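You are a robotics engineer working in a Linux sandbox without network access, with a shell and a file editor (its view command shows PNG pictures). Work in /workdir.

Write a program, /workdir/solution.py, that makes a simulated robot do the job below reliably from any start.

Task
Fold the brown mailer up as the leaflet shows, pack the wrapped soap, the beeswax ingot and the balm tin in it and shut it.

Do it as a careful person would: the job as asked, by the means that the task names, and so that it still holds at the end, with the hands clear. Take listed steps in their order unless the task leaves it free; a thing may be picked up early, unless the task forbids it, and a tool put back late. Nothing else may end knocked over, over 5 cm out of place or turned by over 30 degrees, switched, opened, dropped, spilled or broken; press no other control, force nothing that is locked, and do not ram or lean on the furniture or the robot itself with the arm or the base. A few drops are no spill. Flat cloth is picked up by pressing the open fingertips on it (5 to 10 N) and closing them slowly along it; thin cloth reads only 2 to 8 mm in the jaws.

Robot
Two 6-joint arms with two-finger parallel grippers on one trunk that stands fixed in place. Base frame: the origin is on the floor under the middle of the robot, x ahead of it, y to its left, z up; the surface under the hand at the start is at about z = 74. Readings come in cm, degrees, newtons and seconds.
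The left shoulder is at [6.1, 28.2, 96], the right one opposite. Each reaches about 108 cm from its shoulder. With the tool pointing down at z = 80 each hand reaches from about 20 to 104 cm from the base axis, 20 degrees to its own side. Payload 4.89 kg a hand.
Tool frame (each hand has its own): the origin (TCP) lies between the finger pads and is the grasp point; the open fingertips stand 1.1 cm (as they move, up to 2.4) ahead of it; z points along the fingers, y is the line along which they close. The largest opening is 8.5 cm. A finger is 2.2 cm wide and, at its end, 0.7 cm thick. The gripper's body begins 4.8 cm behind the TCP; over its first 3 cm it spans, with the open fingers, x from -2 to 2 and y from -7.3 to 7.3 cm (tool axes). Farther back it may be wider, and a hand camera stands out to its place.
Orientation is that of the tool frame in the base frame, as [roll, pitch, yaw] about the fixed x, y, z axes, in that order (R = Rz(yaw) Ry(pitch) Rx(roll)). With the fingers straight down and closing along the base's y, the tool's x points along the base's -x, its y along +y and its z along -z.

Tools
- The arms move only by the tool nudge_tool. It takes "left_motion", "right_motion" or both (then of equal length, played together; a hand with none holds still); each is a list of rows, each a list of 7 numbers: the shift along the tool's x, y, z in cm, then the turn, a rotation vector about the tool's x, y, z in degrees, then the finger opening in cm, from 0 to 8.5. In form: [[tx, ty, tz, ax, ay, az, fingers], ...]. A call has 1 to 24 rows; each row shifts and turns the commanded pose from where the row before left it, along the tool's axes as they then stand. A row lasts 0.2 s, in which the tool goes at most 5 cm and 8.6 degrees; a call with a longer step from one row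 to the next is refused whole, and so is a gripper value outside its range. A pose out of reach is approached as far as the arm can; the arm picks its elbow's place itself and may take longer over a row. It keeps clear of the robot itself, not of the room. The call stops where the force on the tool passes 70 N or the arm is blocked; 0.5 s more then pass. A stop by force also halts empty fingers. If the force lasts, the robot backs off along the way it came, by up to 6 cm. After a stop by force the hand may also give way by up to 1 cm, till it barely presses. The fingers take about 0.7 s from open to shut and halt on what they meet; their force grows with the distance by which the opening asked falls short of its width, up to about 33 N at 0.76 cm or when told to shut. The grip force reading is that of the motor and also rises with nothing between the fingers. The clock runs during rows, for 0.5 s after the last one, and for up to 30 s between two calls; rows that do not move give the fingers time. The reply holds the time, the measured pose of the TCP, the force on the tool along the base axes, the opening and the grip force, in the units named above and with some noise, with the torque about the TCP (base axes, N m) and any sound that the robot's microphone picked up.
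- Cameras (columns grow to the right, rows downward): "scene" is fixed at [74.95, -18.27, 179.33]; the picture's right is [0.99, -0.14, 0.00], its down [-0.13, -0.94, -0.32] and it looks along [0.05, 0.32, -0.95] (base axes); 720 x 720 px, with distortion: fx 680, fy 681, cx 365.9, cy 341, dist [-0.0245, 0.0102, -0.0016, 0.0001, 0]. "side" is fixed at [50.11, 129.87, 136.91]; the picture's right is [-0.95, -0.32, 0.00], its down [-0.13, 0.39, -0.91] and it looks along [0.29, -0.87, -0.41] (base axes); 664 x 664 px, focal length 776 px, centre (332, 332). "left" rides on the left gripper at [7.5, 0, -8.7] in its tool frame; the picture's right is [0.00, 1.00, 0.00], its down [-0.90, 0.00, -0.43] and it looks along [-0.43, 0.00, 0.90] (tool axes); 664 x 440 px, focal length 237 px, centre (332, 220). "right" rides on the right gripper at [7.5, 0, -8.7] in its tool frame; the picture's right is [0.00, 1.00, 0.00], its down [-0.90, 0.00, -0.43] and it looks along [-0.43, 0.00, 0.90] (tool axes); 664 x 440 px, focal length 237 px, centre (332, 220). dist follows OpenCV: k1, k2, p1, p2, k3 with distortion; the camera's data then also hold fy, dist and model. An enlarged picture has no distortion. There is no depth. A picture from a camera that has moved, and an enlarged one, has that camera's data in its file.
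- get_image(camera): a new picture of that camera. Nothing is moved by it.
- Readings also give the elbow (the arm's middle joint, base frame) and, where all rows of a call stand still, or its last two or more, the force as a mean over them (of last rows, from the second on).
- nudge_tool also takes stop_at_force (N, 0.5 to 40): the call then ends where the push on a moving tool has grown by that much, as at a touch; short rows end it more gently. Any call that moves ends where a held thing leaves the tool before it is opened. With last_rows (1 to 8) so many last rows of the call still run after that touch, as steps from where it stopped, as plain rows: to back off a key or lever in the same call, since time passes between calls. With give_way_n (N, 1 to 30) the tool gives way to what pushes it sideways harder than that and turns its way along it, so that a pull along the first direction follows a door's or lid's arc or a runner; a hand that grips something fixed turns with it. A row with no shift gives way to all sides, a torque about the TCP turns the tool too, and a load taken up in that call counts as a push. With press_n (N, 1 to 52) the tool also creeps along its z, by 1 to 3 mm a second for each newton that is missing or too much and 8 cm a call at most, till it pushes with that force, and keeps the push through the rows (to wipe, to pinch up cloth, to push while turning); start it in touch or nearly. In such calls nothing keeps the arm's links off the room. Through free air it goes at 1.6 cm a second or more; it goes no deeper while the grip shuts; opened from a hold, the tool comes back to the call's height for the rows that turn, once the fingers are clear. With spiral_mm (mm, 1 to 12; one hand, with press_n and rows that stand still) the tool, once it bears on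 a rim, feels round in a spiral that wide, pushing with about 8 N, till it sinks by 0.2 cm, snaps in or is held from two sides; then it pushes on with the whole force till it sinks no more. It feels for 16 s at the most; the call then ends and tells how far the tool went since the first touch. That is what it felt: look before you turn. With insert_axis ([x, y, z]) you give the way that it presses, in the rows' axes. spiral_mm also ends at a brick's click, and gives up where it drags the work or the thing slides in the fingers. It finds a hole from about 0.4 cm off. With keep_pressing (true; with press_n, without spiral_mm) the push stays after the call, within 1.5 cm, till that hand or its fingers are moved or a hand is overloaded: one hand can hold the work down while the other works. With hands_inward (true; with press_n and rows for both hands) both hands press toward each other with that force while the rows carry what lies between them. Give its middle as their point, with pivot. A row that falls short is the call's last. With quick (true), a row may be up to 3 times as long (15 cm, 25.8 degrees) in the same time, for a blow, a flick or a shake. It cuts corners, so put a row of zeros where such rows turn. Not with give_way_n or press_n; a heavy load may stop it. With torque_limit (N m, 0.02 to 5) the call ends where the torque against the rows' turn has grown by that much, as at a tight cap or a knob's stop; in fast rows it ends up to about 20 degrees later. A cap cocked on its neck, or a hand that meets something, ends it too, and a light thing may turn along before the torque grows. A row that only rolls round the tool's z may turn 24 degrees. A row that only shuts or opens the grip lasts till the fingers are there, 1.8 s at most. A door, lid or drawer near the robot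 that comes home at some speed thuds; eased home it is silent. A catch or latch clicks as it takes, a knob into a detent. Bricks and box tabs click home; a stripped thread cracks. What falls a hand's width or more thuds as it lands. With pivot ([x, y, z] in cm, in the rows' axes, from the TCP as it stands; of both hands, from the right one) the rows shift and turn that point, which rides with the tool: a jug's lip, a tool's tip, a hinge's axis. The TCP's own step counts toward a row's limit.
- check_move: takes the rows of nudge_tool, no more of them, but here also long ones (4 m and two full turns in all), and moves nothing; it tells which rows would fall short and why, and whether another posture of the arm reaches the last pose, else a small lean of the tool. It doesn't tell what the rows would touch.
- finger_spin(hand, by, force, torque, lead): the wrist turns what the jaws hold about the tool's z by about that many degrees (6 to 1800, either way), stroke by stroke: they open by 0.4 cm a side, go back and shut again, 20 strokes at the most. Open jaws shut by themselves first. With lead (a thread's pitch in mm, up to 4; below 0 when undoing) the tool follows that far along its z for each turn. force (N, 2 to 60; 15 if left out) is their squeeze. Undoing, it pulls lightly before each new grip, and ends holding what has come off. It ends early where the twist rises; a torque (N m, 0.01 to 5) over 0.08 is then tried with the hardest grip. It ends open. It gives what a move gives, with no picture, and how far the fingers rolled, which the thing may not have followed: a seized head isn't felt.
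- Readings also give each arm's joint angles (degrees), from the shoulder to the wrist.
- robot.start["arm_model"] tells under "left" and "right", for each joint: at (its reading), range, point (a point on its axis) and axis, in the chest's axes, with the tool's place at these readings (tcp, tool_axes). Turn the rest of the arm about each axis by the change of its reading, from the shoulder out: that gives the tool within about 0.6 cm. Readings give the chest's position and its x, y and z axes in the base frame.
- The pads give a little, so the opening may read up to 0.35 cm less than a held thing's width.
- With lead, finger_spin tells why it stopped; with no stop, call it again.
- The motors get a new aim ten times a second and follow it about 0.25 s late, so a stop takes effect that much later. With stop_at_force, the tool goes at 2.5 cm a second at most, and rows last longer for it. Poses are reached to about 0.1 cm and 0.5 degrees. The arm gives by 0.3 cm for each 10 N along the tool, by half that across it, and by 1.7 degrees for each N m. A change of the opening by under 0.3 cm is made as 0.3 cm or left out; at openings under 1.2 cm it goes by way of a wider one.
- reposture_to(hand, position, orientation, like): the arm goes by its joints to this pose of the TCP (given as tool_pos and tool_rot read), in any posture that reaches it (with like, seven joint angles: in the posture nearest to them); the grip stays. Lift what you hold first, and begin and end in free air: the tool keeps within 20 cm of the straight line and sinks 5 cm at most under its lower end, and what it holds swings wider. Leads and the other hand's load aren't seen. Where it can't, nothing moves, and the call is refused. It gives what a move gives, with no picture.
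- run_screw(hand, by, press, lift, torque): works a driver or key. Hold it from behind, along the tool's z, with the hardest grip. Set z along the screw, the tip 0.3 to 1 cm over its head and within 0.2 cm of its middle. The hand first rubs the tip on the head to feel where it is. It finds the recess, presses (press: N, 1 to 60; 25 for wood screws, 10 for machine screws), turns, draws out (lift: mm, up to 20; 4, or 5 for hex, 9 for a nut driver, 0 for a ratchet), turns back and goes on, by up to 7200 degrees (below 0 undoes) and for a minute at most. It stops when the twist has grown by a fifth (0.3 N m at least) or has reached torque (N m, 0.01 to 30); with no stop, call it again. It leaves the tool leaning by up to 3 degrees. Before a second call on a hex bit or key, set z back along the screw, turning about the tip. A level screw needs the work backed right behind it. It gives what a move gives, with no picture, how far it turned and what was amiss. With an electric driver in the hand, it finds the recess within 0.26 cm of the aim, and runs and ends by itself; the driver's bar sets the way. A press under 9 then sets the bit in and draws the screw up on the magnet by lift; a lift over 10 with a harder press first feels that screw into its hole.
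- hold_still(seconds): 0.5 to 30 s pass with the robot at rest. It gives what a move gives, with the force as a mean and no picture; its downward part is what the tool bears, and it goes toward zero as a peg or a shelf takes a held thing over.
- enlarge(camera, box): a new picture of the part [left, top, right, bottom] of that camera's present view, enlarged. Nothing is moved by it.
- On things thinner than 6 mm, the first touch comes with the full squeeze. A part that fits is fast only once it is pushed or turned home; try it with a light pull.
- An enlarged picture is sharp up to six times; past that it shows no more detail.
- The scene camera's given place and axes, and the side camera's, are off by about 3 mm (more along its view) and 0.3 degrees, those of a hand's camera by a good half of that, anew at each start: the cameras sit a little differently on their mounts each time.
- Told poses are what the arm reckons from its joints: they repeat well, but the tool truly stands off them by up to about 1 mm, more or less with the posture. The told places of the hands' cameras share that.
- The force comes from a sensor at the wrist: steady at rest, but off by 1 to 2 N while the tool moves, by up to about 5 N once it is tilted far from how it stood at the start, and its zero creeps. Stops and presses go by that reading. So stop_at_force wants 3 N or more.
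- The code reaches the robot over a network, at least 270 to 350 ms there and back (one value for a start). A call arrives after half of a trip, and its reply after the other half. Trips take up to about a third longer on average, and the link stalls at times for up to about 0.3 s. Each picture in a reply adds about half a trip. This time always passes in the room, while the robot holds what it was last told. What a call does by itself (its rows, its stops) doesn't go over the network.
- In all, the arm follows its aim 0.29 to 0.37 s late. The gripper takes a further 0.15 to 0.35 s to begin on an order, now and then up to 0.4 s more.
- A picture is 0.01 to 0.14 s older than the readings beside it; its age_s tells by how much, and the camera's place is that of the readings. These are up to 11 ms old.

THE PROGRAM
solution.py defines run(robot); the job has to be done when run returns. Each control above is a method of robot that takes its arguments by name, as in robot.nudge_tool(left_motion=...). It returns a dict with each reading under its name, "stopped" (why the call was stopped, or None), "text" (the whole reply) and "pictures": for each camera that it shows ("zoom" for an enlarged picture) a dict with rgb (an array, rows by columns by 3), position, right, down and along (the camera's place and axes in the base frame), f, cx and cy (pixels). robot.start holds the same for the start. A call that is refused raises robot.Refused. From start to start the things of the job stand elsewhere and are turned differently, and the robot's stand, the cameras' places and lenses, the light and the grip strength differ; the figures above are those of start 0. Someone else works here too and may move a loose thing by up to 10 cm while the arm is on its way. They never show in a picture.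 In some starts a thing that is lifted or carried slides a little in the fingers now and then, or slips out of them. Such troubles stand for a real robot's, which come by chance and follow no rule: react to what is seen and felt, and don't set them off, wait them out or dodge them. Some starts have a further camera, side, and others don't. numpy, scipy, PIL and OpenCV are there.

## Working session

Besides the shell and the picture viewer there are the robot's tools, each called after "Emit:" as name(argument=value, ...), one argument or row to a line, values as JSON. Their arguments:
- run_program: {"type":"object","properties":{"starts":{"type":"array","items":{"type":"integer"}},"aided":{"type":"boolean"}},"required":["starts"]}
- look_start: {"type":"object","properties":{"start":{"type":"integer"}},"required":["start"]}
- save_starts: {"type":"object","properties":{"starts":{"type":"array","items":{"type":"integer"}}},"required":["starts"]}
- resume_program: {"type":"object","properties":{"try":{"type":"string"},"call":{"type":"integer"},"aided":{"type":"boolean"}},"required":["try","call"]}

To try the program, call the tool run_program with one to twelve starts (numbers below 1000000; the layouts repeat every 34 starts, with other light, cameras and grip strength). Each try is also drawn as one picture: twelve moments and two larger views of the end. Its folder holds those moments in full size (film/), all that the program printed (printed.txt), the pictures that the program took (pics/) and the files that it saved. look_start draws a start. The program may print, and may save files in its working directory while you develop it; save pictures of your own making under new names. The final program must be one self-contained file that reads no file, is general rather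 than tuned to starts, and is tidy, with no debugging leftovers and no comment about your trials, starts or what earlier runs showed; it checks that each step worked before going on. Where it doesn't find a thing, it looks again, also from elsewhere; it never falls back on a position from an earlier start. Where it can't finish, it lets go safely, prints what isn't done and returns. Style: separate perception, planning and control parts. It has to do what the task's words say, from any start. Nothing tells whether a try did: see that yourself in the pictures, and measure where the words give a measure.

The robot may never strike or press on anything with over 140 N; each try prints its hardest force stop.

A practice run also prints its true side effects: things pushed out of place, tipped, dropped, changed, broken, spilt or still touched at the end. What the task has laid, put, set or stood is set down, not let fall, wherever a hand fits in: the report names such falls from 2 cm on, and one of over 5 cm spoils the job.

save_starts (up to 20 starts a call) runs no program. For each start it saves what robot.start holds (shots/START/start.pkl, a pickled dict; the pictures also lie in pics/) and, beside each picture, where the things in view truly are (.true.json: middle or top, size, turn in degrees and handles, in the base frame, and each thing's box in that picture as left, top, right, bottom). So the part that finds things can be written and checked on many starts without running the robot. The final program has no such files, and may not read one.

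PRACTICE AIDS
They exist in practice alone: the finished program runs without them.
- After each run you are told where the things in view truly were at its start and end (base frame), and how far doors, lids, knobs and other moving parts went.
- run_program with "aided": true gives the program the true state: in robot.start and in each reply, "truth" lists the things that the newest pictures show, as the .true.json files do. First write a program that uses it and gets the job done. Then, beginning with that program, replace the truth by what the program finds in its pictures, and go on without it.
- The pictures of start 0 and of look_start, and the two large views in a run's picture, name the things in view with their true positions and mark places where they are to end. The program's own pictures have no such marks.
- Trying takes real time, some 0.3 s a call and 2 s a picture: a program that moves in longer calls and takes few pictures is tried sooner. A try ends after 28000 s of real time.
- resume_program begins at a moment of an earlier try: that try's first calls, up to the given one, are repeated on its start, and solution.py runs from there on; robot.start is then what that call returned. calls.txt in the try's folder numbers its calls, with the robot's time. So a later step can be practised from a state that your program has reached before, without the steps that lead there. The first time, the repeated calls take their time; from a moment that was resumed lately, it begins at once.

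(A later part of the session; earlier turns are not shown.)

```bash
cd /workdir; cat src/c_plan.py
```

```text
# ============================================================================
# Planning: poses of the hands, in the box frame
# ============================================================================

def caging(s, way, clear, z):
    """Closed hand in the corner between an ear and a side strip; `way` picks the diagonal."""
    return standing_at(s * (15.75 + PAD_THICKNESS + clear), s * way * (6.45 + PAD_HALF_WIDTH + clear), z, leaning())


def seesaw(z):
    """Hand over the front wall, which overhangs the table: pressing it down lifts the far end of the blank."""
    return standing_at(3, -10.8, z, leaning(-30, 20))


def under_flap(u, z):
    return standing_at(u, 27.7, z, leaning(180, 62, -V))


def raising_back(a):
    azimuth, tilt = np.interp(a, (90, 120), (180, 130)), np.interp(a, (40, 90, 120), (62, 50, 25))
    u, v = np.interp(a, (120, 134), (-7, -1)), np.interp(a, (120, 134), (27.7, 18))
    return against("flap" if v > 25.64 else "lid", {"back": a, "lid": np.interp(v, (16, 27), (2, 8))}, u, v,
                   leaning(azimuth, tilt, rot(UP, azimuth) @ V))


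def raising_front(a, azimuth):
    return against("front", {"front": a}, 7.0, np.interp(a, (0, 30), (-12.4, -11.6)), from_side(RIGHT, azimuth, 63))


def turning_ear(s, ear, a):
    way, azimuths = (-1, (-35, -22, -10, 12)) if ear == "front ear" else (1, (38, 8, -18, -28))
    return against((ear, s), {"front": 83, "back": 83, (ear, s): a}, s * 14.3, way * 9.6,
                   from_side(s, np.interp(a, (-15, 25, 70, 150), azimuths), 59))


def diagonal(s):
    return leaning(0, 0, rot(UP, s * 45) @ -U)


def lifting(s, a, edge):
    """Hand under the part of a side strip that overhangs the table's edge (at v = edge), raised by a."""
    v = edge - 0.3 - (finger_points(0) @ from_side(s, -20, 60)[1]).max() + np.interp(a, (13, 30), (0, 0.6))
    return against(("inner", s), {("outer", s): a}, s * np.interp(a, (5, 25), (23.0, 22.6)), v,
                   from_side(s, np.interp(a, (25, 80), (-20, -12)), np.interp(a, (25, 84), (60, 28))))


def rolling(s, b):
    """Open hand whose inner finger has turned the inner wall by b while the other comes down outside."""
    angles = {("outer", s): np.interp(b, (-70, -10, 20, 90, 135), (26, 86, 96, 96, 90)),
              ("top", s): np.clip(b, 0, 90), ("inner", s): max(b - 90, 0)}
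    finger = panel_point(("inner", s), angles, s * np.interp(b, (90, 150), (22.6, 23.0)), 1.5, -0.33)
    tilt = np.interp(b, (-60, 0, 60, 100, 140), (50, 25, 18, 12, 0))
    R = rot(U, 25) @ from_side(s, 0, tilt)
    if b > 90:
        outside = np.interp(b, (90, 110, 140), (13.5, 12.5, 10.5))
        gap = np.clip((outside - s * finger[0] - 0.33) / cos(tilt), 0, OPEN)
    else:
        gap = np.interp(b, (-25, 0), (0, OPEN))
    return tip_at(finger - s * R[:, 1] * (0.33 + gap / 2), R, gap)


def on_ears(s, z, gap):
    """Hand that lies across both ears of a side, its fingers' lower edges at height z over them."""
    R = leaning(90 - s * 94, 78, rot(UP, -s * 4) @ (s * V))
    return tip_at(np.array([s * 10.4, 0, z]) + R[:, 2] * 0.8 + R[:, 0] * PAD_HALF_WIDTH, R, gap)


def astride(s, z, gap, offset=0.0, tilt=0):
    """Hand astride a side wall, leaning toward the front, the lowest corner of its fingertips at height z."""
    upright = standing_at(s * (9.98 + offset), 1.5, z, rot(U, 25) @ from_side(s, 0, 0), gap)
    return Pose(upright.p, rot(V, s * tilt) @ upright.R, gap)


def holding_wall(s, z=4.0, gap=0.9):
    """Hand that pinches the front part of a side wall."""
    return standing_at(s * 9.98, -2.5, z, rot(U, 25) @ from_side(s, 0, 0), gap)


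def packing(u, v, z, gap=0.0, lean=20):
    """Hand that closes along u and leans to the front, clear of the upright lid."""
    return standing_at(u, v, z, leaning(-90, lean), gap)


def folding_wing(s, a):
    """Hand whose front finger has turned a wing by a, while the other finger backs up the lid."""
    name, angles = ("wing", s), {**TRAY, ("wing", s): a}
    R = leaning(90 - s * 90, 62, -s * V)
    Rp, t = panel_motion(name, angles)
    finger = np.array([(x, y, z) for x in (-PAD_HALF_WIDTH, PAD_HALF_WIDTH)
                       for y in (0, s * PAD_THICKNESS) for z in (0, -1.0)]) @ R.T
    spot = Rp @ [s * 13.5, 19.8, 0] + t - Rp[:, 2] * (finger @ Rp[:, 2]).max()
    behind = panel_point("lid", angles, 0, 19.8, 0)[1] + np.interp(a, (90, 130), (1.0, 0.1))
    gap = max(behind - spot[1], 0)
    return tip_at(spot + V * gap / 2, R, gap)


def folding_flap(a, gap=0.0, back=0.0):
    away = np.array([-sin(20), cos(20), 0])
    return gripping("flap", {**TRAY, "flap": a}, -2 + back * away[0], 28.3 + back * away[1], away, -U, gap)


def backstop():
    """Closed hand behind the back wall, so that the box does not slide while the flap is tucked."""
    return against("back", {"back": 91}, 7.0, 11.2, from_side(RIGHT, 15, 58), clear=-0.1)


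OVER_LID = leaning(-100, 22, V)


def tucking(lid, flap, clear=0.0):
    """Hand astride the lid's front edge: its front finger turns the flap in, the other follows the lid."""
    return against("flap", {"back": 91, "lid": lid, "flap": flap}, 1.0, 29.3, OVER_LID, 4.8, clear, finger=-1)


def shutting(lid, clear=0.0):
    """Open hand whose rear finger bears on the lid."""
    return against("lid", {"back": 90, "lid": lid}, 1.0, 22.3, OVER_LID, OPEN, clear, finger=1)
```

```bash
cd /workdir; cat src/b_ctrl.py; cat src/d_see.py
```

```text
# ============================================================================
# Control
# ============================================================================

class Failure(Exception):
    """A step could not be done."""


class Arms:
    """Moves both hands through absolute poses, keeping account of what was commanded."""

    MAX_ROWS = 24
    TOUCH, GRIP_EMPTY = "as much as was asked", "held thing left the tool"

    def __init__(self, robot):
        self.robot, self.reading = robot, robot.start
        self.commanded = {s: self.measured(s)._replace(gap=float(np.clip(self.gap(s), 0, OPEN))) for s in SIDES}

    def gap(self, side):
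        return self.reading[HAND[side] + "_finger_gap"]

    def force(self, side):
        return np.array(self.reading[HAND[side] + "_contact_force"])

    def measured(self, side):
        R = Rotation.from_euler("xyz", self.reading[HAND[side] + "_tool_rot"], degrees=True).as_matrix()
        return Pose(np.array(self.reading[HAND[side] + "_tool_pos"], float), R, self.gap(side))

    def move(self, paths, speed=4.5, turn=8.0, **options):
        """Play the paths ({side: poses}) together. True if a touch that was asked for ended them."""
        steps = self._steps(paths, speed, turn)
        while steps:
            stopped = self._play(steps[:self.MAX_ROWS], options)
            if not stopped:
                steps = steps[self.MAX_ROWS:]
            elif self.TOUCH in stopped:
                return True
            elif self.GRIP_EMPTY in stopped:
                # Fingers that were pressed apart on the card spring together as they lift: go on from here.
                row = int(re.search(r"row (\d+)", stopped).group(1))
                rest = steps[min(row, len(steps)) - 1:]
                steps = self._steps({s: [step[s] for step in rest] for s in paths}, speed, turn)
            else:
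                raise Failure("the arm was stopped: " + stopped)
        return False

    def _steps(self, paths, speed, turn):
        steps, now = [], {s: self.commanded[s] for s in paths}
        for i in range(max(map(len, paths.values()))):
            goal = {s: path[min(i, len(path) - 1)] for s, path in paths.items()}
            need = max(max(np.linalg.norm(goal[s].p - now[s].p) / speed,
                           angle_between(now[s], goal[s]) / turn) for s in paths)
            count = max(1, int(np.ceil(need - 1e-6)))
            steps += [{s: blend(now[s], goal[s], k / count) for s in paths} for k in range(1, count + 1)]
            now = goal
        return steps

    def _play(self, steps, options):
        tracks = {s: [self.commanded[s]] + [step[s] for step in steps] for s in steps[0]}
        rows = {HAND[s] + "_motion": [[*map(float, a.R.T @ (b.p - a.p)), *map(float, turn_between(a.R, b.R)),
                                       float(np.clip(b.gap, 0, OPEN))] for a, b in zip(track, track[1:])]
                for s, track in tracks.items()}
        self.reading = self.robot.nudge_tool(**rows, **options)
        stopped = self.reading["stopped"]
        for s, track in tracks.items():
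            if not stopped:
                self.commanded[s] = track[-1]
            elif self.TOUCH in stopped:
                self.commanded[s] = self._nearest(track, self.measured(s).p)
            else:
                self.commanded[s] = self.measured(s)._replace(gap=track[0].gap)
        if "out of reach" in self.reading["text"]:
            raise Failure("a pose was out of reach")
        return stopped

    @staticmethod
    def _nearest(track, point):
        options = []
        for a, b in zip(track, track[1:]):
            step = b.p - a.p
            options.append(blend(a, b, np.clip((point - a.p) @ step / (step @ step + 1e-12), 0, 1)))
        return min(options, key=lambda pose: np.linalg.norm(pose.p - point))


# ============================================================================
# Perception: flat-faced models are fitted to colour edges in the pictures
# ============================================================================

Slab = namedtuple("Slab", "R t outline thickness")
Contour = namedtuple("Contour", "slab local points normals free")

# Weights on log(red, green, blue) under which a thing stands out from what lies around it.
WARM = np.array([1.0, 0.0, -1.0])


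def mailer_model(frame, angles):
    motions = {name: panel_motion(name, angles) for name in PANELS}
    return {name: Slab(frame.R @ R, frame.to_world(t), PANELS[name].outline, CARD) for name, (R, t) in motions.items()}


class View:
    """A picture with its camera; `mount` corrects the camera's place (cm) and turn (degrees) in its own axes."""

    def __init__(self, camera, picture, mount, gap=None):
        self.camera, self.picture, self.gap = camera, picture, gap
        self.logs = np.log(cv2.GaussianBlur(np.asarray(picture["rgb"], np.float32), (0, 0), 0.9) + 20)
        self.remount(mount)

    def remount(self, mount):
        axes = np.column_stack([self.picture[key] for key in ("right", "down", "along")])
        self.eye = self.picture["position"] + axes @ mount[:3]
        self.axes = axes @ Rotation.from_rotvec(mount[3:], degrees=True).as_matrix()

    def project(self, points):
        """Columns, rows and whether the picture shows the points."""
        picture = self.picture
        x, y, z = np.moveaxis((points - self.eye) @ self.axes, -1, 0)
        x, y = x / np.maximum(z, 1), y / np.maximum(z, 1)
        if "dist" in picture:
            k1, k2, p1, p2, k3 = picture["dist"][:5]
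            r = x * x + y * y
            radial = 1 + r * (k1 + r * (k2 + r * k3))
            x, y = x * radial + 2 * p1 * x * y + p2 * (r + 2 * x * x), y * radial + p1 * (r + 2 * y * y) + 2 * p2 * x * y
        column, row = picture["cx"] + picture["f"] * x, picture["cy"] + picture.get("fy", picture["f"]) * y
        height, width = self.logs.shape[:2]
        shown = (z > 1) & (column > 1) & (column < width - 2) & (row > 1) & (row < height - 2)
        if self.gap is not None:
            aside, jaw = np.abs(x), self.gap / 25
            shown &= (y < 0.06 + 0.6 * np.maximum(aside - jaw - 0.3, 0)) | ((aside < jaw - 0.1) & (y < 0.55))
        return column, row, shown

    def sample(self, image, points):
        """The image's values where it shows the points, and nan elsewhere."""
        column, row, shown = self.project(points)
        return np.where(shown, ndimage.map_coordinates(image, [row, column], order=1, mode="nearest"), np.nan)


def rim(outline, spacing):
    """Points spread along an outline, with its outward normals there."""
    sides = np.roll(outline, -1, 0) - outline
    lengths = np.linalg.norm(sides, axis=1)
    ends = np.cumsum(lengths)
    along = np.arange(spacing / 2, ends[-1], spacing)
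    i = np.searchsorted(ends, along)
    tangents = sides[i] / lengths[i, None]
    winding = np.sign((outline[:, 0] * sides[:, 1] - outline[:, 1] * sides[:, 0]).sum())
    return outline[i] + tangents * (along - ends[i] + lengths[i])[:, None], winding * tangents[:, ::-1] * [1, -1]


def first_hit(slabs, eye, points):
    """How far behind each point the line of sight first meets a slab (below 0: in front of it)."""
    share = np.full(len(points), np.inf)
    for slab in slabs:
        start, rays = (eye - slab.t) @ slab.R, (points - eye) @ slab.R
        with np.errstate(divide="ignore"):
            cut = (slab.thickness / 2 - start[2]) / rays[:, 2]
        near = np.flatnonzero((cut > 0) & (cut < share))
        near = near[inside(slab.outline, start + rays[near] * cut[near, None])]
        share[near] = cut[near]
    return (share - 1) * np.linalg.norm(points - eye, axis=1)


def contour(model, eye, spacing=0.5, screens=()):
    """The edges that bound the model's slabs as seen from the eye; `free` ones have no slab behind them."""
    parts = []
    for index, slab in enumerate(model.values()):
        flat, outward = (np.column_stack([a, np.zeros(len(a))]) for a in rim(slab.outline, spacing))
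        rays = flat + UP * slab.thickness / 2 - (eye - slab.t) @ slab.R
        normals = np.cross(np.cross(UP, outward), rays)
        normals *= np.copysign(1 / np.linalg.norm(normals, axis=1), (normals * outward).sum(1))[:, None]
        local = flat + np.outer(normals[:, 2] > 0, UP * slab.thickness)
        parts.append((np.full(len(flat), index), local, local @ slab.R.T + slab.t, normals @ slab.R.T))
    slab, local, points, normals = map(np.concatenate, zip(*parts))
    behind = first_hit(model.values(), eye, points + 0.25 * normals)
    seen = (behind > 1.5) & (first_hit([*model.values(), *screens], eye, points + 0.02 * normals) > -0.3)
    return Contour(slab[seen], local[seen], points[seen], normals[seen], np.isinf(behind[seen]))


def edge_profiles(view, edges, tint, offsets):
    """For each contour point, how strongly the picture shows an edge between successive offsets along its normal.

    A free edge shows as a fall of the tint, one in front of another slab as a change of brightness.
    """
    points = edges.points[:, None] + offsets[:, None] * edges.normals[:, None]
    strength = np.empty((len(points), len(offsets) - 1))
    strength[edges.free] = -np.diff(view.sample(view.logs @ tint, points[edges.free])) - 0.015
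    strength[~edges.free] = 0.6 * (np.abs(np.diff(view.sample(view.logs[..., 1], points[~edges.free]))) - 0.03)
    return np.maximum(strength, 0) / 0.25


def support(model, views, tint, screens=()):
    """For each contour point that a view shows, from 0 to 1, how clearly an edge lies on it."""
    found = []
    for view in views:
        profiles = edge_profiles(view, contour(model, view.eye, screens=screens), tint, np.linspace(-0.25, 0.25, 5))
        found.append(np.minimum(profiles.sum(1) / 0.6, 1))
    found = np.concatenate(found)
    return found[~np.isnan(found)]


def fit(build, start, spread, views, tint, windows=(0.8, 0.4, 0.2, 0.12), screens=(), cameras=()):
    """The parameters, near `start`, for which the contours of build(parameters) lie best on the views' edges.

    The last parameters are the mounts of the given cameras, six for each.
    """
    start, spread = np.asarray(start, float), np.asarray(spread, float)
    params, own = start.copy(), len(start) - 6 * len(cameras)
    for window in windows:
        offsets = np.linspace(-2.5, 2.5, 21) * window
        between = (offsets[1:] + offsets[:-1]) / 2
        model = build(params[:own])
        nudged = [build(params[:own] + 1e-3 * step).values() for step in np.eye(own)]
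        motions = [(np.array([s.R for s in slabs]), np.array([s.t for s in slabs])) for slabs in nudged]
        profiles, slopes = [], []
        for view in views:
            if cameras:
                view.remount(params[own:].reshape(-1, 6)[cameras.index(view.camera)])
            edges = contour(model, view.eye, screens=screens)
            profiles.append(np.nan_to_num(edge_profiles(view, edges, tint, offsets)))
            moved = [np.einsum("nij,nj->ni", R[edges.slab], edges.local) + t[edges.slab] for R, t in motions]
            swing = np.radians(np.cross(edges.points - view.eye, edges.normals))
            by_mount = -np.hstack([edges.normals @ view.axes, swing @ view.axes])
            slopes.append(np.column_stack([((m - edges.points) * edges.normals).sum(1) / 1e-3 for m in moved]
                                          + [by_mount * (camera == view.camera) for camera in cameras]))
        profiles, slopes = np.vstack(profiles), np.vstack(slopes) * spread
        step, gone = np.zeros(len(params)), (params - start) / spread
        for _ in range(8):
            votes = profiles * np.exp(-0.5 * ((between - (slopes @ step)[:, None]) / window) ** 2)
            mass = votes.sum(1) + 1e-9
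            weighted = slopes.T * np.minimum(mass, 1) / (0.1 ** 2 + window ** 2)
            step = np.linalg.solve(weighted @ slopes + np.eye(len(params)), weighted @ (votes @ between / mass) - gone)
        params = params + step * spread
    return params


def search(build, view, tint, centres, yaws, depth):
    """The (x, y, yaw) at which the model stands out best from its surroundings, and how well, up to 1.

    The tint is compared at `depth` inside and outside the model's outline.
    """
    image, middle = view.logs @ tint, centres.mean(0)
    shifts = np.pad(centres - middle, ((0, 0), (0, 1)))[:, None]
    scores = []
    for yaw in yaws:
        edges = contour(build((*middle, yaw)), view.eye, 1.5 * depth)
        points, across = edges.points[edges.free], depth * edges.normals[edges.free]
        contrast = view.sample(image, shifts + (points - across)) - view.sample(image, shifts + (points + across))
        scores.append(np.nan_to_num(np.clip(contrast / 0.2, -1, 1)).mean(1))
    turn, place = np.unravel_index(np.argmax(scores), np.shape(scores))
    return np.array([*centres[place], yaws[turn]]), scores[turn][place]


def grid(xs, ys, step):
    return np.stack(np.meshgrid(sweep(*xs, step), sweep(*ys, step)), -1).reshape(-1, 2)
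```

```bash
cd /workdir; cat src/y_steps.py; cat src/e30.py; cat src/x_dev.py; cat src/z_run.py
```

```text
STIFFNESS = 22.0  # N per cm that a hand is told to go into what it presses on
GOODS = {'wrapped soap': (7.4, 4.8, 1.9), 'beeswax ingot': (8.0, 3.2, 1.6), 'balm tin': (5.0, 5.0, 1.7)}
import pickle


class Job:
    def __init__(self, robot):
        self.robot, self.arms = robot, Arms(robot)
        self.table, self.edge = 74.0, 57.0
        self.angles = {}
        self.frame = None
        self.looks = []

    def go(self, paths, tag='', **options):
        self.robot.tag = tag
        return self.arms.move({s: [self.frame.pose(p) for p in path] for s, path in paths.items()}, **options)

    def world(self, paths, tag='', **options):
        self.robot.tag = tag
        return self.arms.move(paths, **options)

    def at(self, side):
        return self.frame.local_pose(self.arms.commanded[side])

    def raised(self, pose, height):
        return shifted(pose, UP * max(0, height - tip_of(pose)[2]))

    def over(self, side, pose, height):
        return [self.raised(self.at(side), height), self.raised(pose, height), pose]

    def hold(self, side, u, v, R, gap, height, force=25):
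        spot = standing_at(u, v, CARD, R, gap)
        self.go({side: self.over(side, shifted(spot, UP * 1.2), height)}, 'to hold')
        self.go({side: [shifted(spot, -UP * force / STIFFNESS)]}, 'hold', speed=0.5)

    def wait(self, seconds):
        self.robot.hold_still(seconds=seconds)

    def look(self, tag='', cams=('left', 'right', 'zoom'), whole=False):
        r = self.robot
        r.quiet = True
        seen, pics = {}, {}
        for cam in cams:
            reply = r.zoom('scene', self.frame.to_world((0, 6, 4)), 58) if cam == 'zoom' else r.get_image(camera=cam)
            seen.update(r.fresh)
            pics[cam] = (r.npics - 1, {k: v for k, v in list(reply['pictures'].values())[0].items() if k != 'rgb'})
        r.quiet = False
        r.fresh = seen
        self.frame = r.true_frame()
        self.angles.update(r.angles())
        f = self.frame
        log(f'[{r.n}] LOOK {tag} ({f.origin[0]:.2f} {f.origin[1]:.2f} {f.yaw:.1f} t{r.T["brown mailer"]["tilt"]})', ' '.join(f'{short(k)}={v:.0f}' for k, v in sorted(r.angles().items(), key=lambda kv: short(kv[0])) if abs(v) > 1.5))
        self.looks.append(dict(tag=tag, pics=pics, frame=(*f.origin, f.yaw), angles=dict(self.angles), fresh=list(r.angles()), truth=dict(r.T), seen=list(seen),
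                               hands={s: tuple(self.arms.measured(s)) for s in SIDES}))
        pickle.dump(self.looks, open('looks.pkl', 'wb'))

    def reaches(self, side, poses):
        track = [self.arms.commanded[side]] + poses
        rows = [[*map(float, a.R.T @ (b.p - a.p)), *map(float, turn_between(a.R, b.R)), b.gap] for a, b in zip(track, track[1:])]
        return 'fall short' not in self.robot.check_move(**{HAND[side] + '_motion': rows})['text']

    # -- steps
    def survey(self):
        r = self.robot
        self.frame = r.true_frame()
        t = r.T['beeswax ingot']
        self.board = Frame(*t['centre'][:2], 74, t['yaw'])
        self.world({s: [tip_at((50, 22 - s * 42, 88), DOWNWARD)] for s in SIDES}, 'aside')
        self.look('aside', ('scene', 'left', 'right'))
        c = self.frame.to_world((0, 4, 0))
        for k, roll in enumerate((55, -55)):
            R = lambda s: rot(UP, s * roll) @ DOWNWARD
            self.world({s: [tip_at((min(c[0], 76) - 8, c[1] - s * 18, 96), R(s), OPEN)] for s in SIDES}, 'calibrate')
            self.look(f'calibrate{k}')

    def board_clearance(self, frame, points):
        d = np.abs(self.board.to_local(frame.to_world(points))[:, :2]) - [6.5, 13]
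        return (np.linalg.norm(np.maximum(d, 0), axis=1) + np.minimum(d.max(1), 0)).min()

    def station(self):
        zone = along_outline([(26, -8, 0), (26, 8, 0), (22, 8, 0), (22, 17, 0), (16.5, 17, 0), (16.5, 26, 0)], 0.5, False)
        for y in np.arange(22, 38.0):
            goal = Frame(self.edge + 3.5, y, self.table, -90)
            if self.board_clearance(goal, zone) > 0.2:
                return goal
        raise Failure('no room')

    def cage_way(self):
        for way in ((1, -1) if wrap(self.frame.yaw + 90) < -25 else (-1, 1)):
            if self.board_clearance(self.frame, tip_of(caging(RIGHT, way, 1.2, 0))[None]) > 1.8 and all(
                    self.reaches(s, [shifted(self.frame.pose(caging(s, way, 1.2, z)), (1.5, 0, 0)) for z in (6, 0)]) for s in SIDES):
                return way

    def drag(self, goal):
        self.go({RIGHT: [self.raised(self.at(RIGHT), 15)]})
        self.world({RIGHT: [tip_at((58, -15, 92), DOWNWARD)]})
        way = unit(goal.origin + (6, 0, 0) - self.frame.origin + (0, self.frame.origin[1] + 10 - goal.origin[1], 0))
        self.hold(LEFT, 0, 4, self.frame.R.T @ DOWNWARD, OPEN, 6, 14)
        self.world({LEFT: [shifted(self.arms.commanded[LEFT], way * 12)]}, 'drag', speed=1.0)
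        self.go({LEFT: [self.raised(self.at(LEFT), 14)]})
        self.look('dragged')

    def place(self, goal):
        f = self.frame
        way = self.cage_way()
        if way is None:
            return self.drag(goal)
        self.go({s: [caging(s, way, 1.2, 6)] for s in SIDES}, 'to cage')
        self.look('over cage')
        if np.linalg.norm(self.frame.origin - f.origin) > 0.7:
            return log('MOVED')
        self.go({s: [caging(s, way, 1.2, 1.5)] for s in SIDES})
        self.go({s: [caging(s, way, 1.2, -0.25)] * 2 + [caging(s, way, 0.2, -0.25)] * 2 for s in SIDES}, 'cage', speed=0.7)
        outline = np.vstack([along_outline(np.c_[p.outline, 0 * p.outline[:, 0]], 1) for p in PANELS.values()] + [tip_of(caging(RIGHT, way, 1.5, 0))])
        for bulge in (0, 2, 4, 6, 8):
            way_points = [Frame(*(f.origin + k * (goal.origin - f.origin) + V * bulge * min(1, 5 * k, 3 * (1 - k))),
                                f.yaw + np.clip(1.25 * k - 0.25 * (bulge > 0), 0, 1) * wrap(goal.yaw - f.yaw)) for k in np.linspace(0, 1, 16)[1:]]
            if min(self.board_clearance(w, outline) for w in way_points[2:]) > 1.5:
                break
        self.world({s: [w.pose(caging(s, way, 0.2, -0.25)) for w in way_points + [goal]] for s in SIDES}, f'carry {bulge}', speed=1.0, turn=3)
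        self.frame = goal
        self.go({s: [caging(s, way, 1.0, -0.1), caging(s, way, 1.0, 4), caging(s, way, 4, 14)] for s in SIDES}, 'uncage', speed=2.5)
        self.look('placed')

    def back_wall(self, over=143):
        self.go({RIGHT: self.over(RIGHT, seesaw(1.2), 8), LEFT: self.over(LEFT, under_flap(-12, 1.5), 8)}, 'to seesaw')
        self.go({RIGHT: [seesaw(-1.3)] * 2}, 'seesaw', speed=0.4)
        self.go({LEFT: [under_flap(-7.0, 1.5)]}, 'under', speed=1.5)
        self.go({RIGHT: [seesaw(1)]}, 'let down', speed=0.4)
        self.go({RIGHT: [self.raised(self.at(RIGHT), 3)]})
        self.look('flap on finger', ('left', 'right'))
        self.hold(RIGHT, 2, 0.8, leaning(-90, 15), OPEN, 3, 28)
        self.look('flap lifted')
        self.go({LEFT: [raising_back(a) for a in [*sweep(4, 75, 6), *sweep(69, 25, 7)]]}, 'break back')
        self.go({RIGHT: [self.raised(self.at(RIGHT), 3)]})
        self.look('back broken')
        self.hold(RIGHT, 20, 1.1, leaning(0, 15, -V), 7, 3, 35)
        self.look('strip held')
        self.go({LEFT: [raising_back(a) for a in sweep(25, over, 4)]}, 'fold back')
        self.wait(7)
        self.go({LEFT: [raising_back(a) for a in sweep(over, 76, 4)]}, 'ease')
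        self.go({LEFT: [shifted(self.at(LEFT), (-14, 2, 0))], RIGHT: [self.raised(self.at(RIGHT), 8)]}, 'away')
        self.look('back done')

    def front_wall(self, over=147):
        path = lambda a: raising_front(a, np.interp(self.frame.origin[1], (28, 33), (-42, -36)))
        start = path(-14)
        self.go({LEFT: [tip_at((-22, -2, 14), leaning(180, 30))],
                 RIGHT: [tip_at((20, -12, 10), leaning(-20, 35)), shifted(start, (0, -2.6, 7)), shifted(start, (0, -2.6, 0))]}, 'before front')
        self.hold(LEFT, -4.5, 1, leaning(180, 45), 0, 0, 28)
        self.go({RIGHT: [path(a) for a in sweep(-14, 45, 7)]}, 'break front')
        self.look('front broken')
        self.go({RIGHT: [path(a) for a in sweep(45, over, 7)]}, f'fold front {over}')
        self.wait(7)
        self.go({RIGHT: [path(a) for a in sweep(over, 75, 7)]}, 'ease')
        self.go({RIGHT: [shifted(self.at(RIGHT), (2, -3, 3)), shifted(self.at(RIGHT), (12, -3, 12))],
                 LEFT: [self.raised(self.at(LEFT), 3), tip_at((-20, -2, 12), leaning(180, 30))]})
        self.look('front done')

    def ear(self, s, ear, over=150):
        way = -1 if ear == 'front ear' else 1
        first = -14
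        start = turning_ear(s, ear, first)
        self.go({s: [shifted(start, (s * 7, way * 1, 3)), shifted(start, (s * 3, way * 0.5, 0.5)), start]}, f'to {ear}')
        self.go({s: [turning_ear(s, ear, a) for a in sweep(first, over, 10)]}, 'fold ear')
        self.wait(6)
        self.go({s: [turning_ear(s, ear, a) for a in sweep(over, 70, 12)] + [shifted(turning_ear(s, ear, 70), (s * 8, 0, 3))]}, 'ease')

    def stand_by(self, s):
        self.go({s: [self.raised(self.at(s), 10), tip_at((s * 24, -9, 10), from_side(s, -20, 40))]}, 'out')

    def ears(self, s):
        self.stand_by(s)
        self.hold(-s, -s * 2, 0, leaning(-90, 8), OPEN, 12, 35)
        self.look(f'ears held {s}')
        self.ear(s, 'front ear')
        self.ear(s, 'back ear')
        self.stand_by(s)
        self.look(f'ears done {s}')
        self.go({-s: [self.raised(self.at(-s), 12)]}, 'lift')

    def side_wall(self, s, first):
        self.go({s: [tip_at((s * 26, -6, 12), from_side(s, -20, 40), 0)]}, 'out')
        self.hold(-s, -s * (3.5 if first else 3.0), 0, diagonal(-s), 7 if first else 6, 12, 45 if first else 40)
        self.look(f'strip held {s}')
        edge = self.frame.to_local([self.edge, self.frame.to_world([s * 23, 0, 0])[1], 74])[1]
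        path = lambda a: lifting(s, a, edge)
        start = path(-4)
        self.go({s: self.over(s, shifted(start, (s * 3.5, -0.5, 0)), 6) + [start]}, 'under strip')
        self.go({s: [path(a) for a in sweep(-4, 90, 6)]}, 'lift strip')
        self.go({s: [path(a) for a in sweep(90, 42, 8)] + [shifted(path(42), (s * 3, 0, 0))]}, 'ease strip')
        self.look(f'strip free {s}')

    def roll_over(self, s, first):
        self.go({s: [shifted(rolling(s, -60), (s * 2, 0, 0))] + [rolling(s, b) for b in sweep(-60, 63, 5)]}, 'roll')
        if first:
            self.go({-s: [self.raised(self.at(-s), 10), tip_at((-s * 16, -4, 12), leaning(180, 30), OPEN),
                          shifted(on_ears(-s, 10, OPEN), (-s * 6, -2, 0)), on_ears(-s, 9, OPEN), on_ears(-s, 7.8, OPEN)]}, 'holder to ears')
            self.look('over ears')
            self.go({-s: [on_ears(-s, z, g) for z, g in ((6.9, 8.5), (6.6, 7.5), (6.25, 6.5), (5.95, 5.6))]}, 'press', speed=0.15)
        else:
            self.go({-s: [self.raised(self.at(-s), 10), tip_at((-s * 18, -4, 13), leaning(-90, 10), 5)]}, 'holder away')
        self.look(f'half rolled {s}')
        self.go({s: [rolling(s, b) for b in sweep(63, 150, 4)]}, 'roll in')
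        self.go({s: [astride(s, 1.8, 2.2, -0.6)] * 3 + [astride(s, 1.8, 0.9)._replace(gap=0)] * 4}, 'squeeze')
        for _ in range(4):
            if self.arms.gap(s) < 1.1:
                break
            self.go({s: [astride(s, 1.8, 0.9, tilt=t)._replace(gap=0) for t in (4, 8, 10, 10, 5, 0, -4, -6, -3, 0)]}, 'rock')
        else:
            self.look('not closed')
            raise Failure('not closed')
        self.look(f'squeezed {s}')
        width = self.arms.gap(s)
        for gap, force in ((width - 0.04, 30), (width + 0.15, 55)):
            self.go({s: [astride(s, 1.5, gap)] * 3}, 'ease')
            self.go({s: [astride(s, 1.0 - force / STIFFNESS, gap)] * 2}, 'seat', speed=0.3)
        self.go({s: [astride(s, 1.6, gap), astride(s, 1.6, 4), astride(s, 1.6, 4), shifted(astride(s, 9, 4), (0, -3, 0)), tip_at((s * 20, -6, 14), leaning(-90, 10), 4)],
                 -s: [self.at(-s)] * 3 + [shifted(self.at(-s), (0, 0, 2)), shifted(self.at(-s), (-s * 8, 0, 4))]}, 'away')
        self.look(f'rolled {s}')
        if self.robot.angles().get(('outer', s), 90) < 85:
            raise Failure('not locked')

    def hold_wall(self, s, press=True):
        self.go({s: self.over(s, holding_wall(s, 9, 3.2), 13) + [holding_wall(s, 4, 3.2)] + [holding_wall(s)._replace(gap=0)] * 3}, 'pinch wall')
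        if press:
            self.go({s: [holding_wall(s, 3.1)._replace(gap=0)]}, 'press', speed=0.3)

    def free_wall(self, s):
        self.go({s: [holding_wall(s)._replace(gap=0)] + [holding_wall(s, 4, 3.2)] * 3 + [holding_wall(s, 9, 3.2), shifted(holding_wall(s, 13, 3.2), (s * 6, -2, 0))]}, 'free wall')

    def slide(self, s, goal):
        self.hold_wall(s, False)
        self.frame = goal
        self.go({s: [holding_wall(s)._replace(gap=0)]}, 'slide', speed=1.0, turn=3)
        self.free_wall(s)
        self.go({s: [tip_at((s * 26, -6, 18), leaning(180, 25))]})
        self.look('slid')

    def find_item(self, name, tag):
        self.look(f'{tag} {name}', ('right',))
        t = self.robot.T[name]
        return Frame(*t['centre'][:2], t['foot_top_z'][0], t['yaw'])

    def pick(self, name):
        length, width, height = GOODS[name]
        wide = min(width + 2.4, OPEN)
        self.go({RIGHT: [self.raised(self.at(RIGHT), 13), packing(23, -3, 13, wide)]}, 'beside box')
        self.look(f'goods {name}', ('scene', 'right'))
        t = self.robot.T[name]
        spot = Frame(*t['centre'][:2], t['foot_top_z'][0], t['yaw'])
        for _ in range(3):
            for lean, heading in [(lean, h) for lean in (20, 25) for h in ([0] if length == width else sorted([wrap(spot.yaw), wrap(spot.yaw + 180)], key=lambda h: abs(h - 15)))]:
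                grip = Frame(*spot.origin, heading - 90)
                grasp = lambda z, gap: grip.pose(packing(0, 0, z, gap, lean))
                if abs(heading) < 140 and self.reaches(RIGHT, [grasp(5, wide), grasp(0, wide)]):
                    break
            else:
                raise Failure('out of reach')
            self.world({RIGHT: [shifted(grasp(11, wide), (-4, 0, 0)), grasp(5, wide)]}, f'to item {lean} {heading}')
            seen = self.find_item(name, 'near')
            if np.linalg.norm(seen.origin - spot.origin) < 0.5:
                break
            log('MOVED')
            spot = seen
        self.world({RIGHT: [grasp(1.0, wide)]}, 'around', speed=1.5)
        self.world({RIGHT: [grasp(-1.0, wide)]}, 'feel', speed=0.25, stop_at_force=3)
        low = tip_of(self.arms.commanded[RIGHT])[2] - PAD_HALF_WIDTH * sin(lean) - spot.origin[2]
        self.world({RIGHT: [grasp(low + 0.3, width)._replace(gap=wide)] + [grasp(low + 0.3, width)._replace(gap=0)] * 2}, f'grip {low:.2f}')
        self.world({RIGHT: [grasp(3.5, width)._replace(gap=0)]}, 'lift', speed=1.5)
        return lean

    def holding(self, name):
        return abs(self.arms.gap(RIGHT) - GOODS[name][1]) < 0.4

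    def put(self, name, u, v, lean):
        length, width, height = GOODS[name]
        held = lambda u, v, z: packing(u, v, z, width, lean)._replace(gap=0)
        if self.holding(name):
            self.go({RIGHT: [held(23, -2, 4.5)]}, 'carry', speed=3)
        if self.holding(name):
            self.go({RIGHT: [held(19, -2, 9.0), held(u, -1, 9.0), held(u, v, 7.5), held(u, v, 2.0)]}, 'carry in', speed=3)
        if not self.holding(name):
            log('DROPPED')
            return False
        self.go({RIGHT: [held(u, v, 0)]}, 'set down', speed=0.25, stop_at_force=3)
        down = self.at(RIGHT)
        self.go({RIGHT: [shifted(down, UP * 0.05, width + 0.8)] * 2 + [packing(u, v, 3.2, width + 0.8, lean)]}, 'release', speed=1.5)
        return True

    def push_aside(self, name, s, v):
        length, width, height = GOODS[name]
        start, end = s * (2.2 - width / 2 - 1.4), s * (7.4 - width - PAD_THICKNESS)
        self.go({RIGHT: [packing(start, v, 3.4)] * 4 + [packing(start, v, 0.6)]}, 'beside', speed=1.5)
        self.go({RIGHT: [packing(end, v, 0.6)] * 2}, 'push', speed=0.4)
        self.go({RIGHT: [packing(end - s * 0.6, v, 0.8), packing(end - s * 1.0, v, 3)]}, 'off', speed=1.5)

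    def pack(self):
        for name, s, v in (('wrapped soap', LEFT, 0.4), ('balm tin', RIGHT, 1.4), ('beeswax ingot', 0, 0.3)):
            for _ in range(4):
                if self.put(name, s * 2.2, v, self.pick(name)):
                    break
            else:
                raise Failure('drops')
            if s:
                self.push_aside(name, s, v)
            self.go({RIGHT: [packing(0, 0, 10, self.at(RIGHT).gap), packing(0, -1, 13, OPEN)]}, 'out')
            self.look(f'packed {name}')
            log('   ', [(k, self.frame.to_local(self.robot.T[k]['centre']), self.robot.T[k]['yaw'], self.robot.T[k]['tilt']) for k in GOODS])
        self.go({RIGHT: [packing(23, -4, 14, 3)]})

    def wing(self, s, over=152):
        self.hold_wall(-s)
        self.look(f'wing held {s}')
        start = folding_wing(s, -20)
        self.go({s: [shifted(folding_wing(s, 0), (s * 9, -4, 1)), shifted(start, (s * 7, 0, 0)), start]}, 'behind wing')
        self.go({s: [folding_wing(s, a) for a in [*sweep(-20, 45, 7), *sweep(51, over, 6)]]}, 'fold wing')
        self.wait(7)
        self.go({s: [folding_wing(s, a) for a in sweep(over, 76, 7)] + [shifted(folding_wing(s, 76), (s * 7, 0, 2))]}, 'ease wing')
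        self.look(f'wing done {s}')

    def flap(self, over=95):
        self.go({LEFT: [shifted(self.at(LEFT), (-2, 0, 10)), shifted(folding_flap(0, 3, 7), (-5, 0, 0)), folding_flap(0, 3, 6), folding_flap(0, 3)] + [folding_flap(0)] * 3}, 'pinch flap')
        self.go({LEFT: [folding_flap(a) for a in sweep(0, over, 5)]}, 'fold flap')
        self.wait(7)
        self.go({LEFT: [folding_flap(a) for a in sweep(over, 55, 5)] + [folding_flap(55, 3)] * 3 + [folding_flap(55, 3, 7)]}, 'ease flap')
        self.look('flap done')

    def tuck(self):
        self.free_wall(RIGHT)
        stop = backstop()
        self.go({RIGHT: [shifted(stop, (12, 1, 4)), shifted(stop, (4, 1, 0)), shifted(stop, (0, 1, 0)), stop]}, 'backstop')
        L0, F0 = self.robot.angles().get('lid', 0), self.robot.angles().get('flap', 55)
        self.go({LEFT: [shifted(tucking(L0, F0, 5), (-4, -3, 0)), tucking(L0, F0, 3), tucking(L0, F0, 0.3)]}, 'to flap')
        way = [(L0, F0), (15, 75), (33, 98), (48, 114), (60, 118), (68, 112)]
        self.go({LEFT: [tucking(*q) for a, b in zip(way, way[1:]) for q in np.linspace(a, b, 7)]}, 'tuck')
        self.look('tucked')
        self.go({LEFT: [shutting(69)]}, 'open', speed=0.4)
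        self.look('tucked open')
        self.go({LEFT: [shutting(a) for a in sweep(69, 88, 3)]}, 'shut')
        self.go({LEFT: [shutting(97)]}, 'home', speed=0.2, stop_at_force=10)
        self.wait(7)
        self.go({LEFT: [shutting(90, 2), shifted(shutting(90, 10), (-18, 0, 0))], RIGHT: [shifted(self.at(RIGHT), (1, 1.5, 0)), shifted(self.at(RIGHT), (14, 0, 10))]}, 'clear')
        self.wait(3)
        self.look('shut')
def main(j):
    j.survey()
    goal=j.station()
    for k in range(6):
        j.place(goal)
        if np.abs(j.frame.origin-goal.origin).max()<.6 and abs(j.frame.yaw+90)<2: break
    else: raise Failure('not placed')
    j.back_wall()
    if j.robot.angles().get('back',80)<60: raise Failure('back')
    j.front_wall()
    if j.robot.angles().get('front',80)<60: raise Failure('front')
    j.ears(LEFT)
    j.ears(RIGHT)
    j.go({LEFT:[tip_at((-24,-6,14),leaning())]})
    for s in (RIGHT,LEFT):
        j.side_wall(s,s==RIGHT)
        j.roll_over(s,s==RIGHT)
    j.slide(LEFT,Frame(69.5,min(goal.origin[1],24),74,-90))
    j.pack()
    j.wing(RIGHT)
    j.free_wall(LEFT)
    j.wing(LEFT)
    j.flap()
    j.tuck()
    print('DONE')


# ---- development only ----
import time
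np.set_printoptions(precision=2, suppress=True, linewidth=200)
_LOG=open('log.txt','w')
def log(*a): print(*a,file=_LOG,flush=True)
TRUE={'front wall':'front','back wall':'back','lid':'lid','tuck flap':'flap'}
for _s in SIDES:
    for _k,_n in (('front ear','front ear'),('back ear','back ear'),('outer wall','outer'),('wall top','top'),('inner wall','inner'),('lid wing','wing')): TRUE[HAND[_s]+' '+_k]=(_n,_s)
def short(k): return k if isinstance(k,str) else 'LR'[k[1]>0]+k[0].replace('front ','f').replace('back ','b')
class Spy:
    """wraps the robot: logs calls, gathers truth"""
    def __init__(s,r):
        s._r=r; s.start=r.start; s.Refused=r.Refused; s.n=0; s.T={}; s.fresh={}; s.note(r.start); s.tag=''; s.job=None; s.cams={}; s.quiet=False; s.npics=0
    def note(s,r):
        if r.get('truth'):
            s.fresh={t['name']:t for t in r['truth']}; s.T.update(s.fresh)
    def angles(s,src=None):
        return {TRUE[k[13:]]:t['now'] for k,t in (src or s.fresh).items() if k[13:] in TRUE and 'now' in t}
    def __getattr__(s,name):
        def call(**kw):
            r=getattr(s._r,name)(**kw); s.n+=1; s.note(r)
            o=f'[{s.n}] {s.tag}'; s.tag=''
            if name in ('get_image','enlarge'):
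                s.npics+=1
                if s.quiet: return r
                m=s.fresh.get('brown mailer')
                o+=f" LOOK {kw['camera']} {m and (m['centre'],m['yaw'],m['tilt'])} "+' '.join(f'{short(k)}={v}' for k,v in s.angles().items() if abs(v)>0.6) if r.get('truth') else f" LOOK {kw['camera']}"
            elif name in ('nudge_tool','hold_still'):
                st=r['stopped'] or ''
                o+=f" t={r['clock']} {'TOUCH' if 'as much as was asked' in st else st}"
                f=getattr(s.job,'frame',None) or Frame(0,0,0,0)
                for h in ('left','right'):
                    F=np.array(r[h+'_contact_force'])
                    if h+'_motion' in kw or np.linalg.norm(F)>4:
                        R=Rotation.from_euler('xyz',r[h+'_tool_rot'],degrees=True).as_matrix(); g=r[h+'_finger_gap']
                        o+=f" | {h[0]} {f.to_local(tip_of(Pose(np.array(r[h+'_tool_pos']),R,g)))} F{np.round(F@f.R,1)} g{g}/{r[h+'_gripper_force']:.0f} p{r[h+'_joint angles'][0]:.0f}"
                ex=[l for l in r['text'].split('\n') if not l.startswith(('left_','right_','clock','chest','stopped')) and 'joints allow' not in l]
                if ex and name=='nudge_tool': o+=' '+str(ex)
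            else: o+=' '+name+' '+r['text'][:100]
            log(o)
            return r
        return call
    def true_frame(s):
        m=s.T['brown mailer']; ref={'':(0,0),' front wall':(0,-6.4),' back wall':(0,6.4),' left outer wall':(-10.32,0),' right outer wall':(10.32,0)}
        A=[];Q=[]
        for k,v in ref.items():
            t=s.fresh.get('brown mailer'+k)
            if t: A.append(v); Q.append((t.get('pivot') or t['centre'])[:2])
        yaw=m['yaw']; c=complex(*m['centre'][:2])
        if len(A)>=3:
            A=np.array(A)@[1,1j]; Q=np.array(Q)@[1,1j]; y2=np.degrees(np.angle(((Q-Q.mean())*np.conj(A-A.mean())).sum()))
            yaw=yaw+np.clip(wrap(y2-yaw),-0.5,0.5); c=Q.mean()-np.exp(1j*np.radians(yaw))*A.mean()
        return Frame(c.real,c.imag,74.0,yaw)
    def zoom(s,cam,P,size,tag=''):
        if cam not in s.cams: s.cams[cam]=(s.start.get('pictures') or {}).get(cam) or s.get_image(camera=cam)['pictures'][cam]
        c=s.cams[cam]; d=np.asarray(P)-c['position']; z=d@c['along']
        x=c['f']*(d@c['right'])/z+c['cx']; y=c['f']*(d@c['down'])/z+c['cy']; r=c['f']*size/z/2
        H,W=c['rgb'].shape[:2]; x=np.clip(x,r,W-r); y=np.clip(y,r,H-r); s.tag=tag
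        return s.enlarge(camera=cam,box=[int(x-r),int(y-r),int(x+r),int(y+r)])
def run(robot):
    import traceback
    spy=Spy(robot); j=Job(spy); spy.job=j
    try: main(j)
    except Failure as e:
        log('FAIL',e,j.arms.reading['text']); print('FAIL',e); spy.get_image(camera='scene'); spy.get_image(camera='side')
    except Exception as e:
        log(traceback.format_exc()); print('CRASH',repr(e))
```

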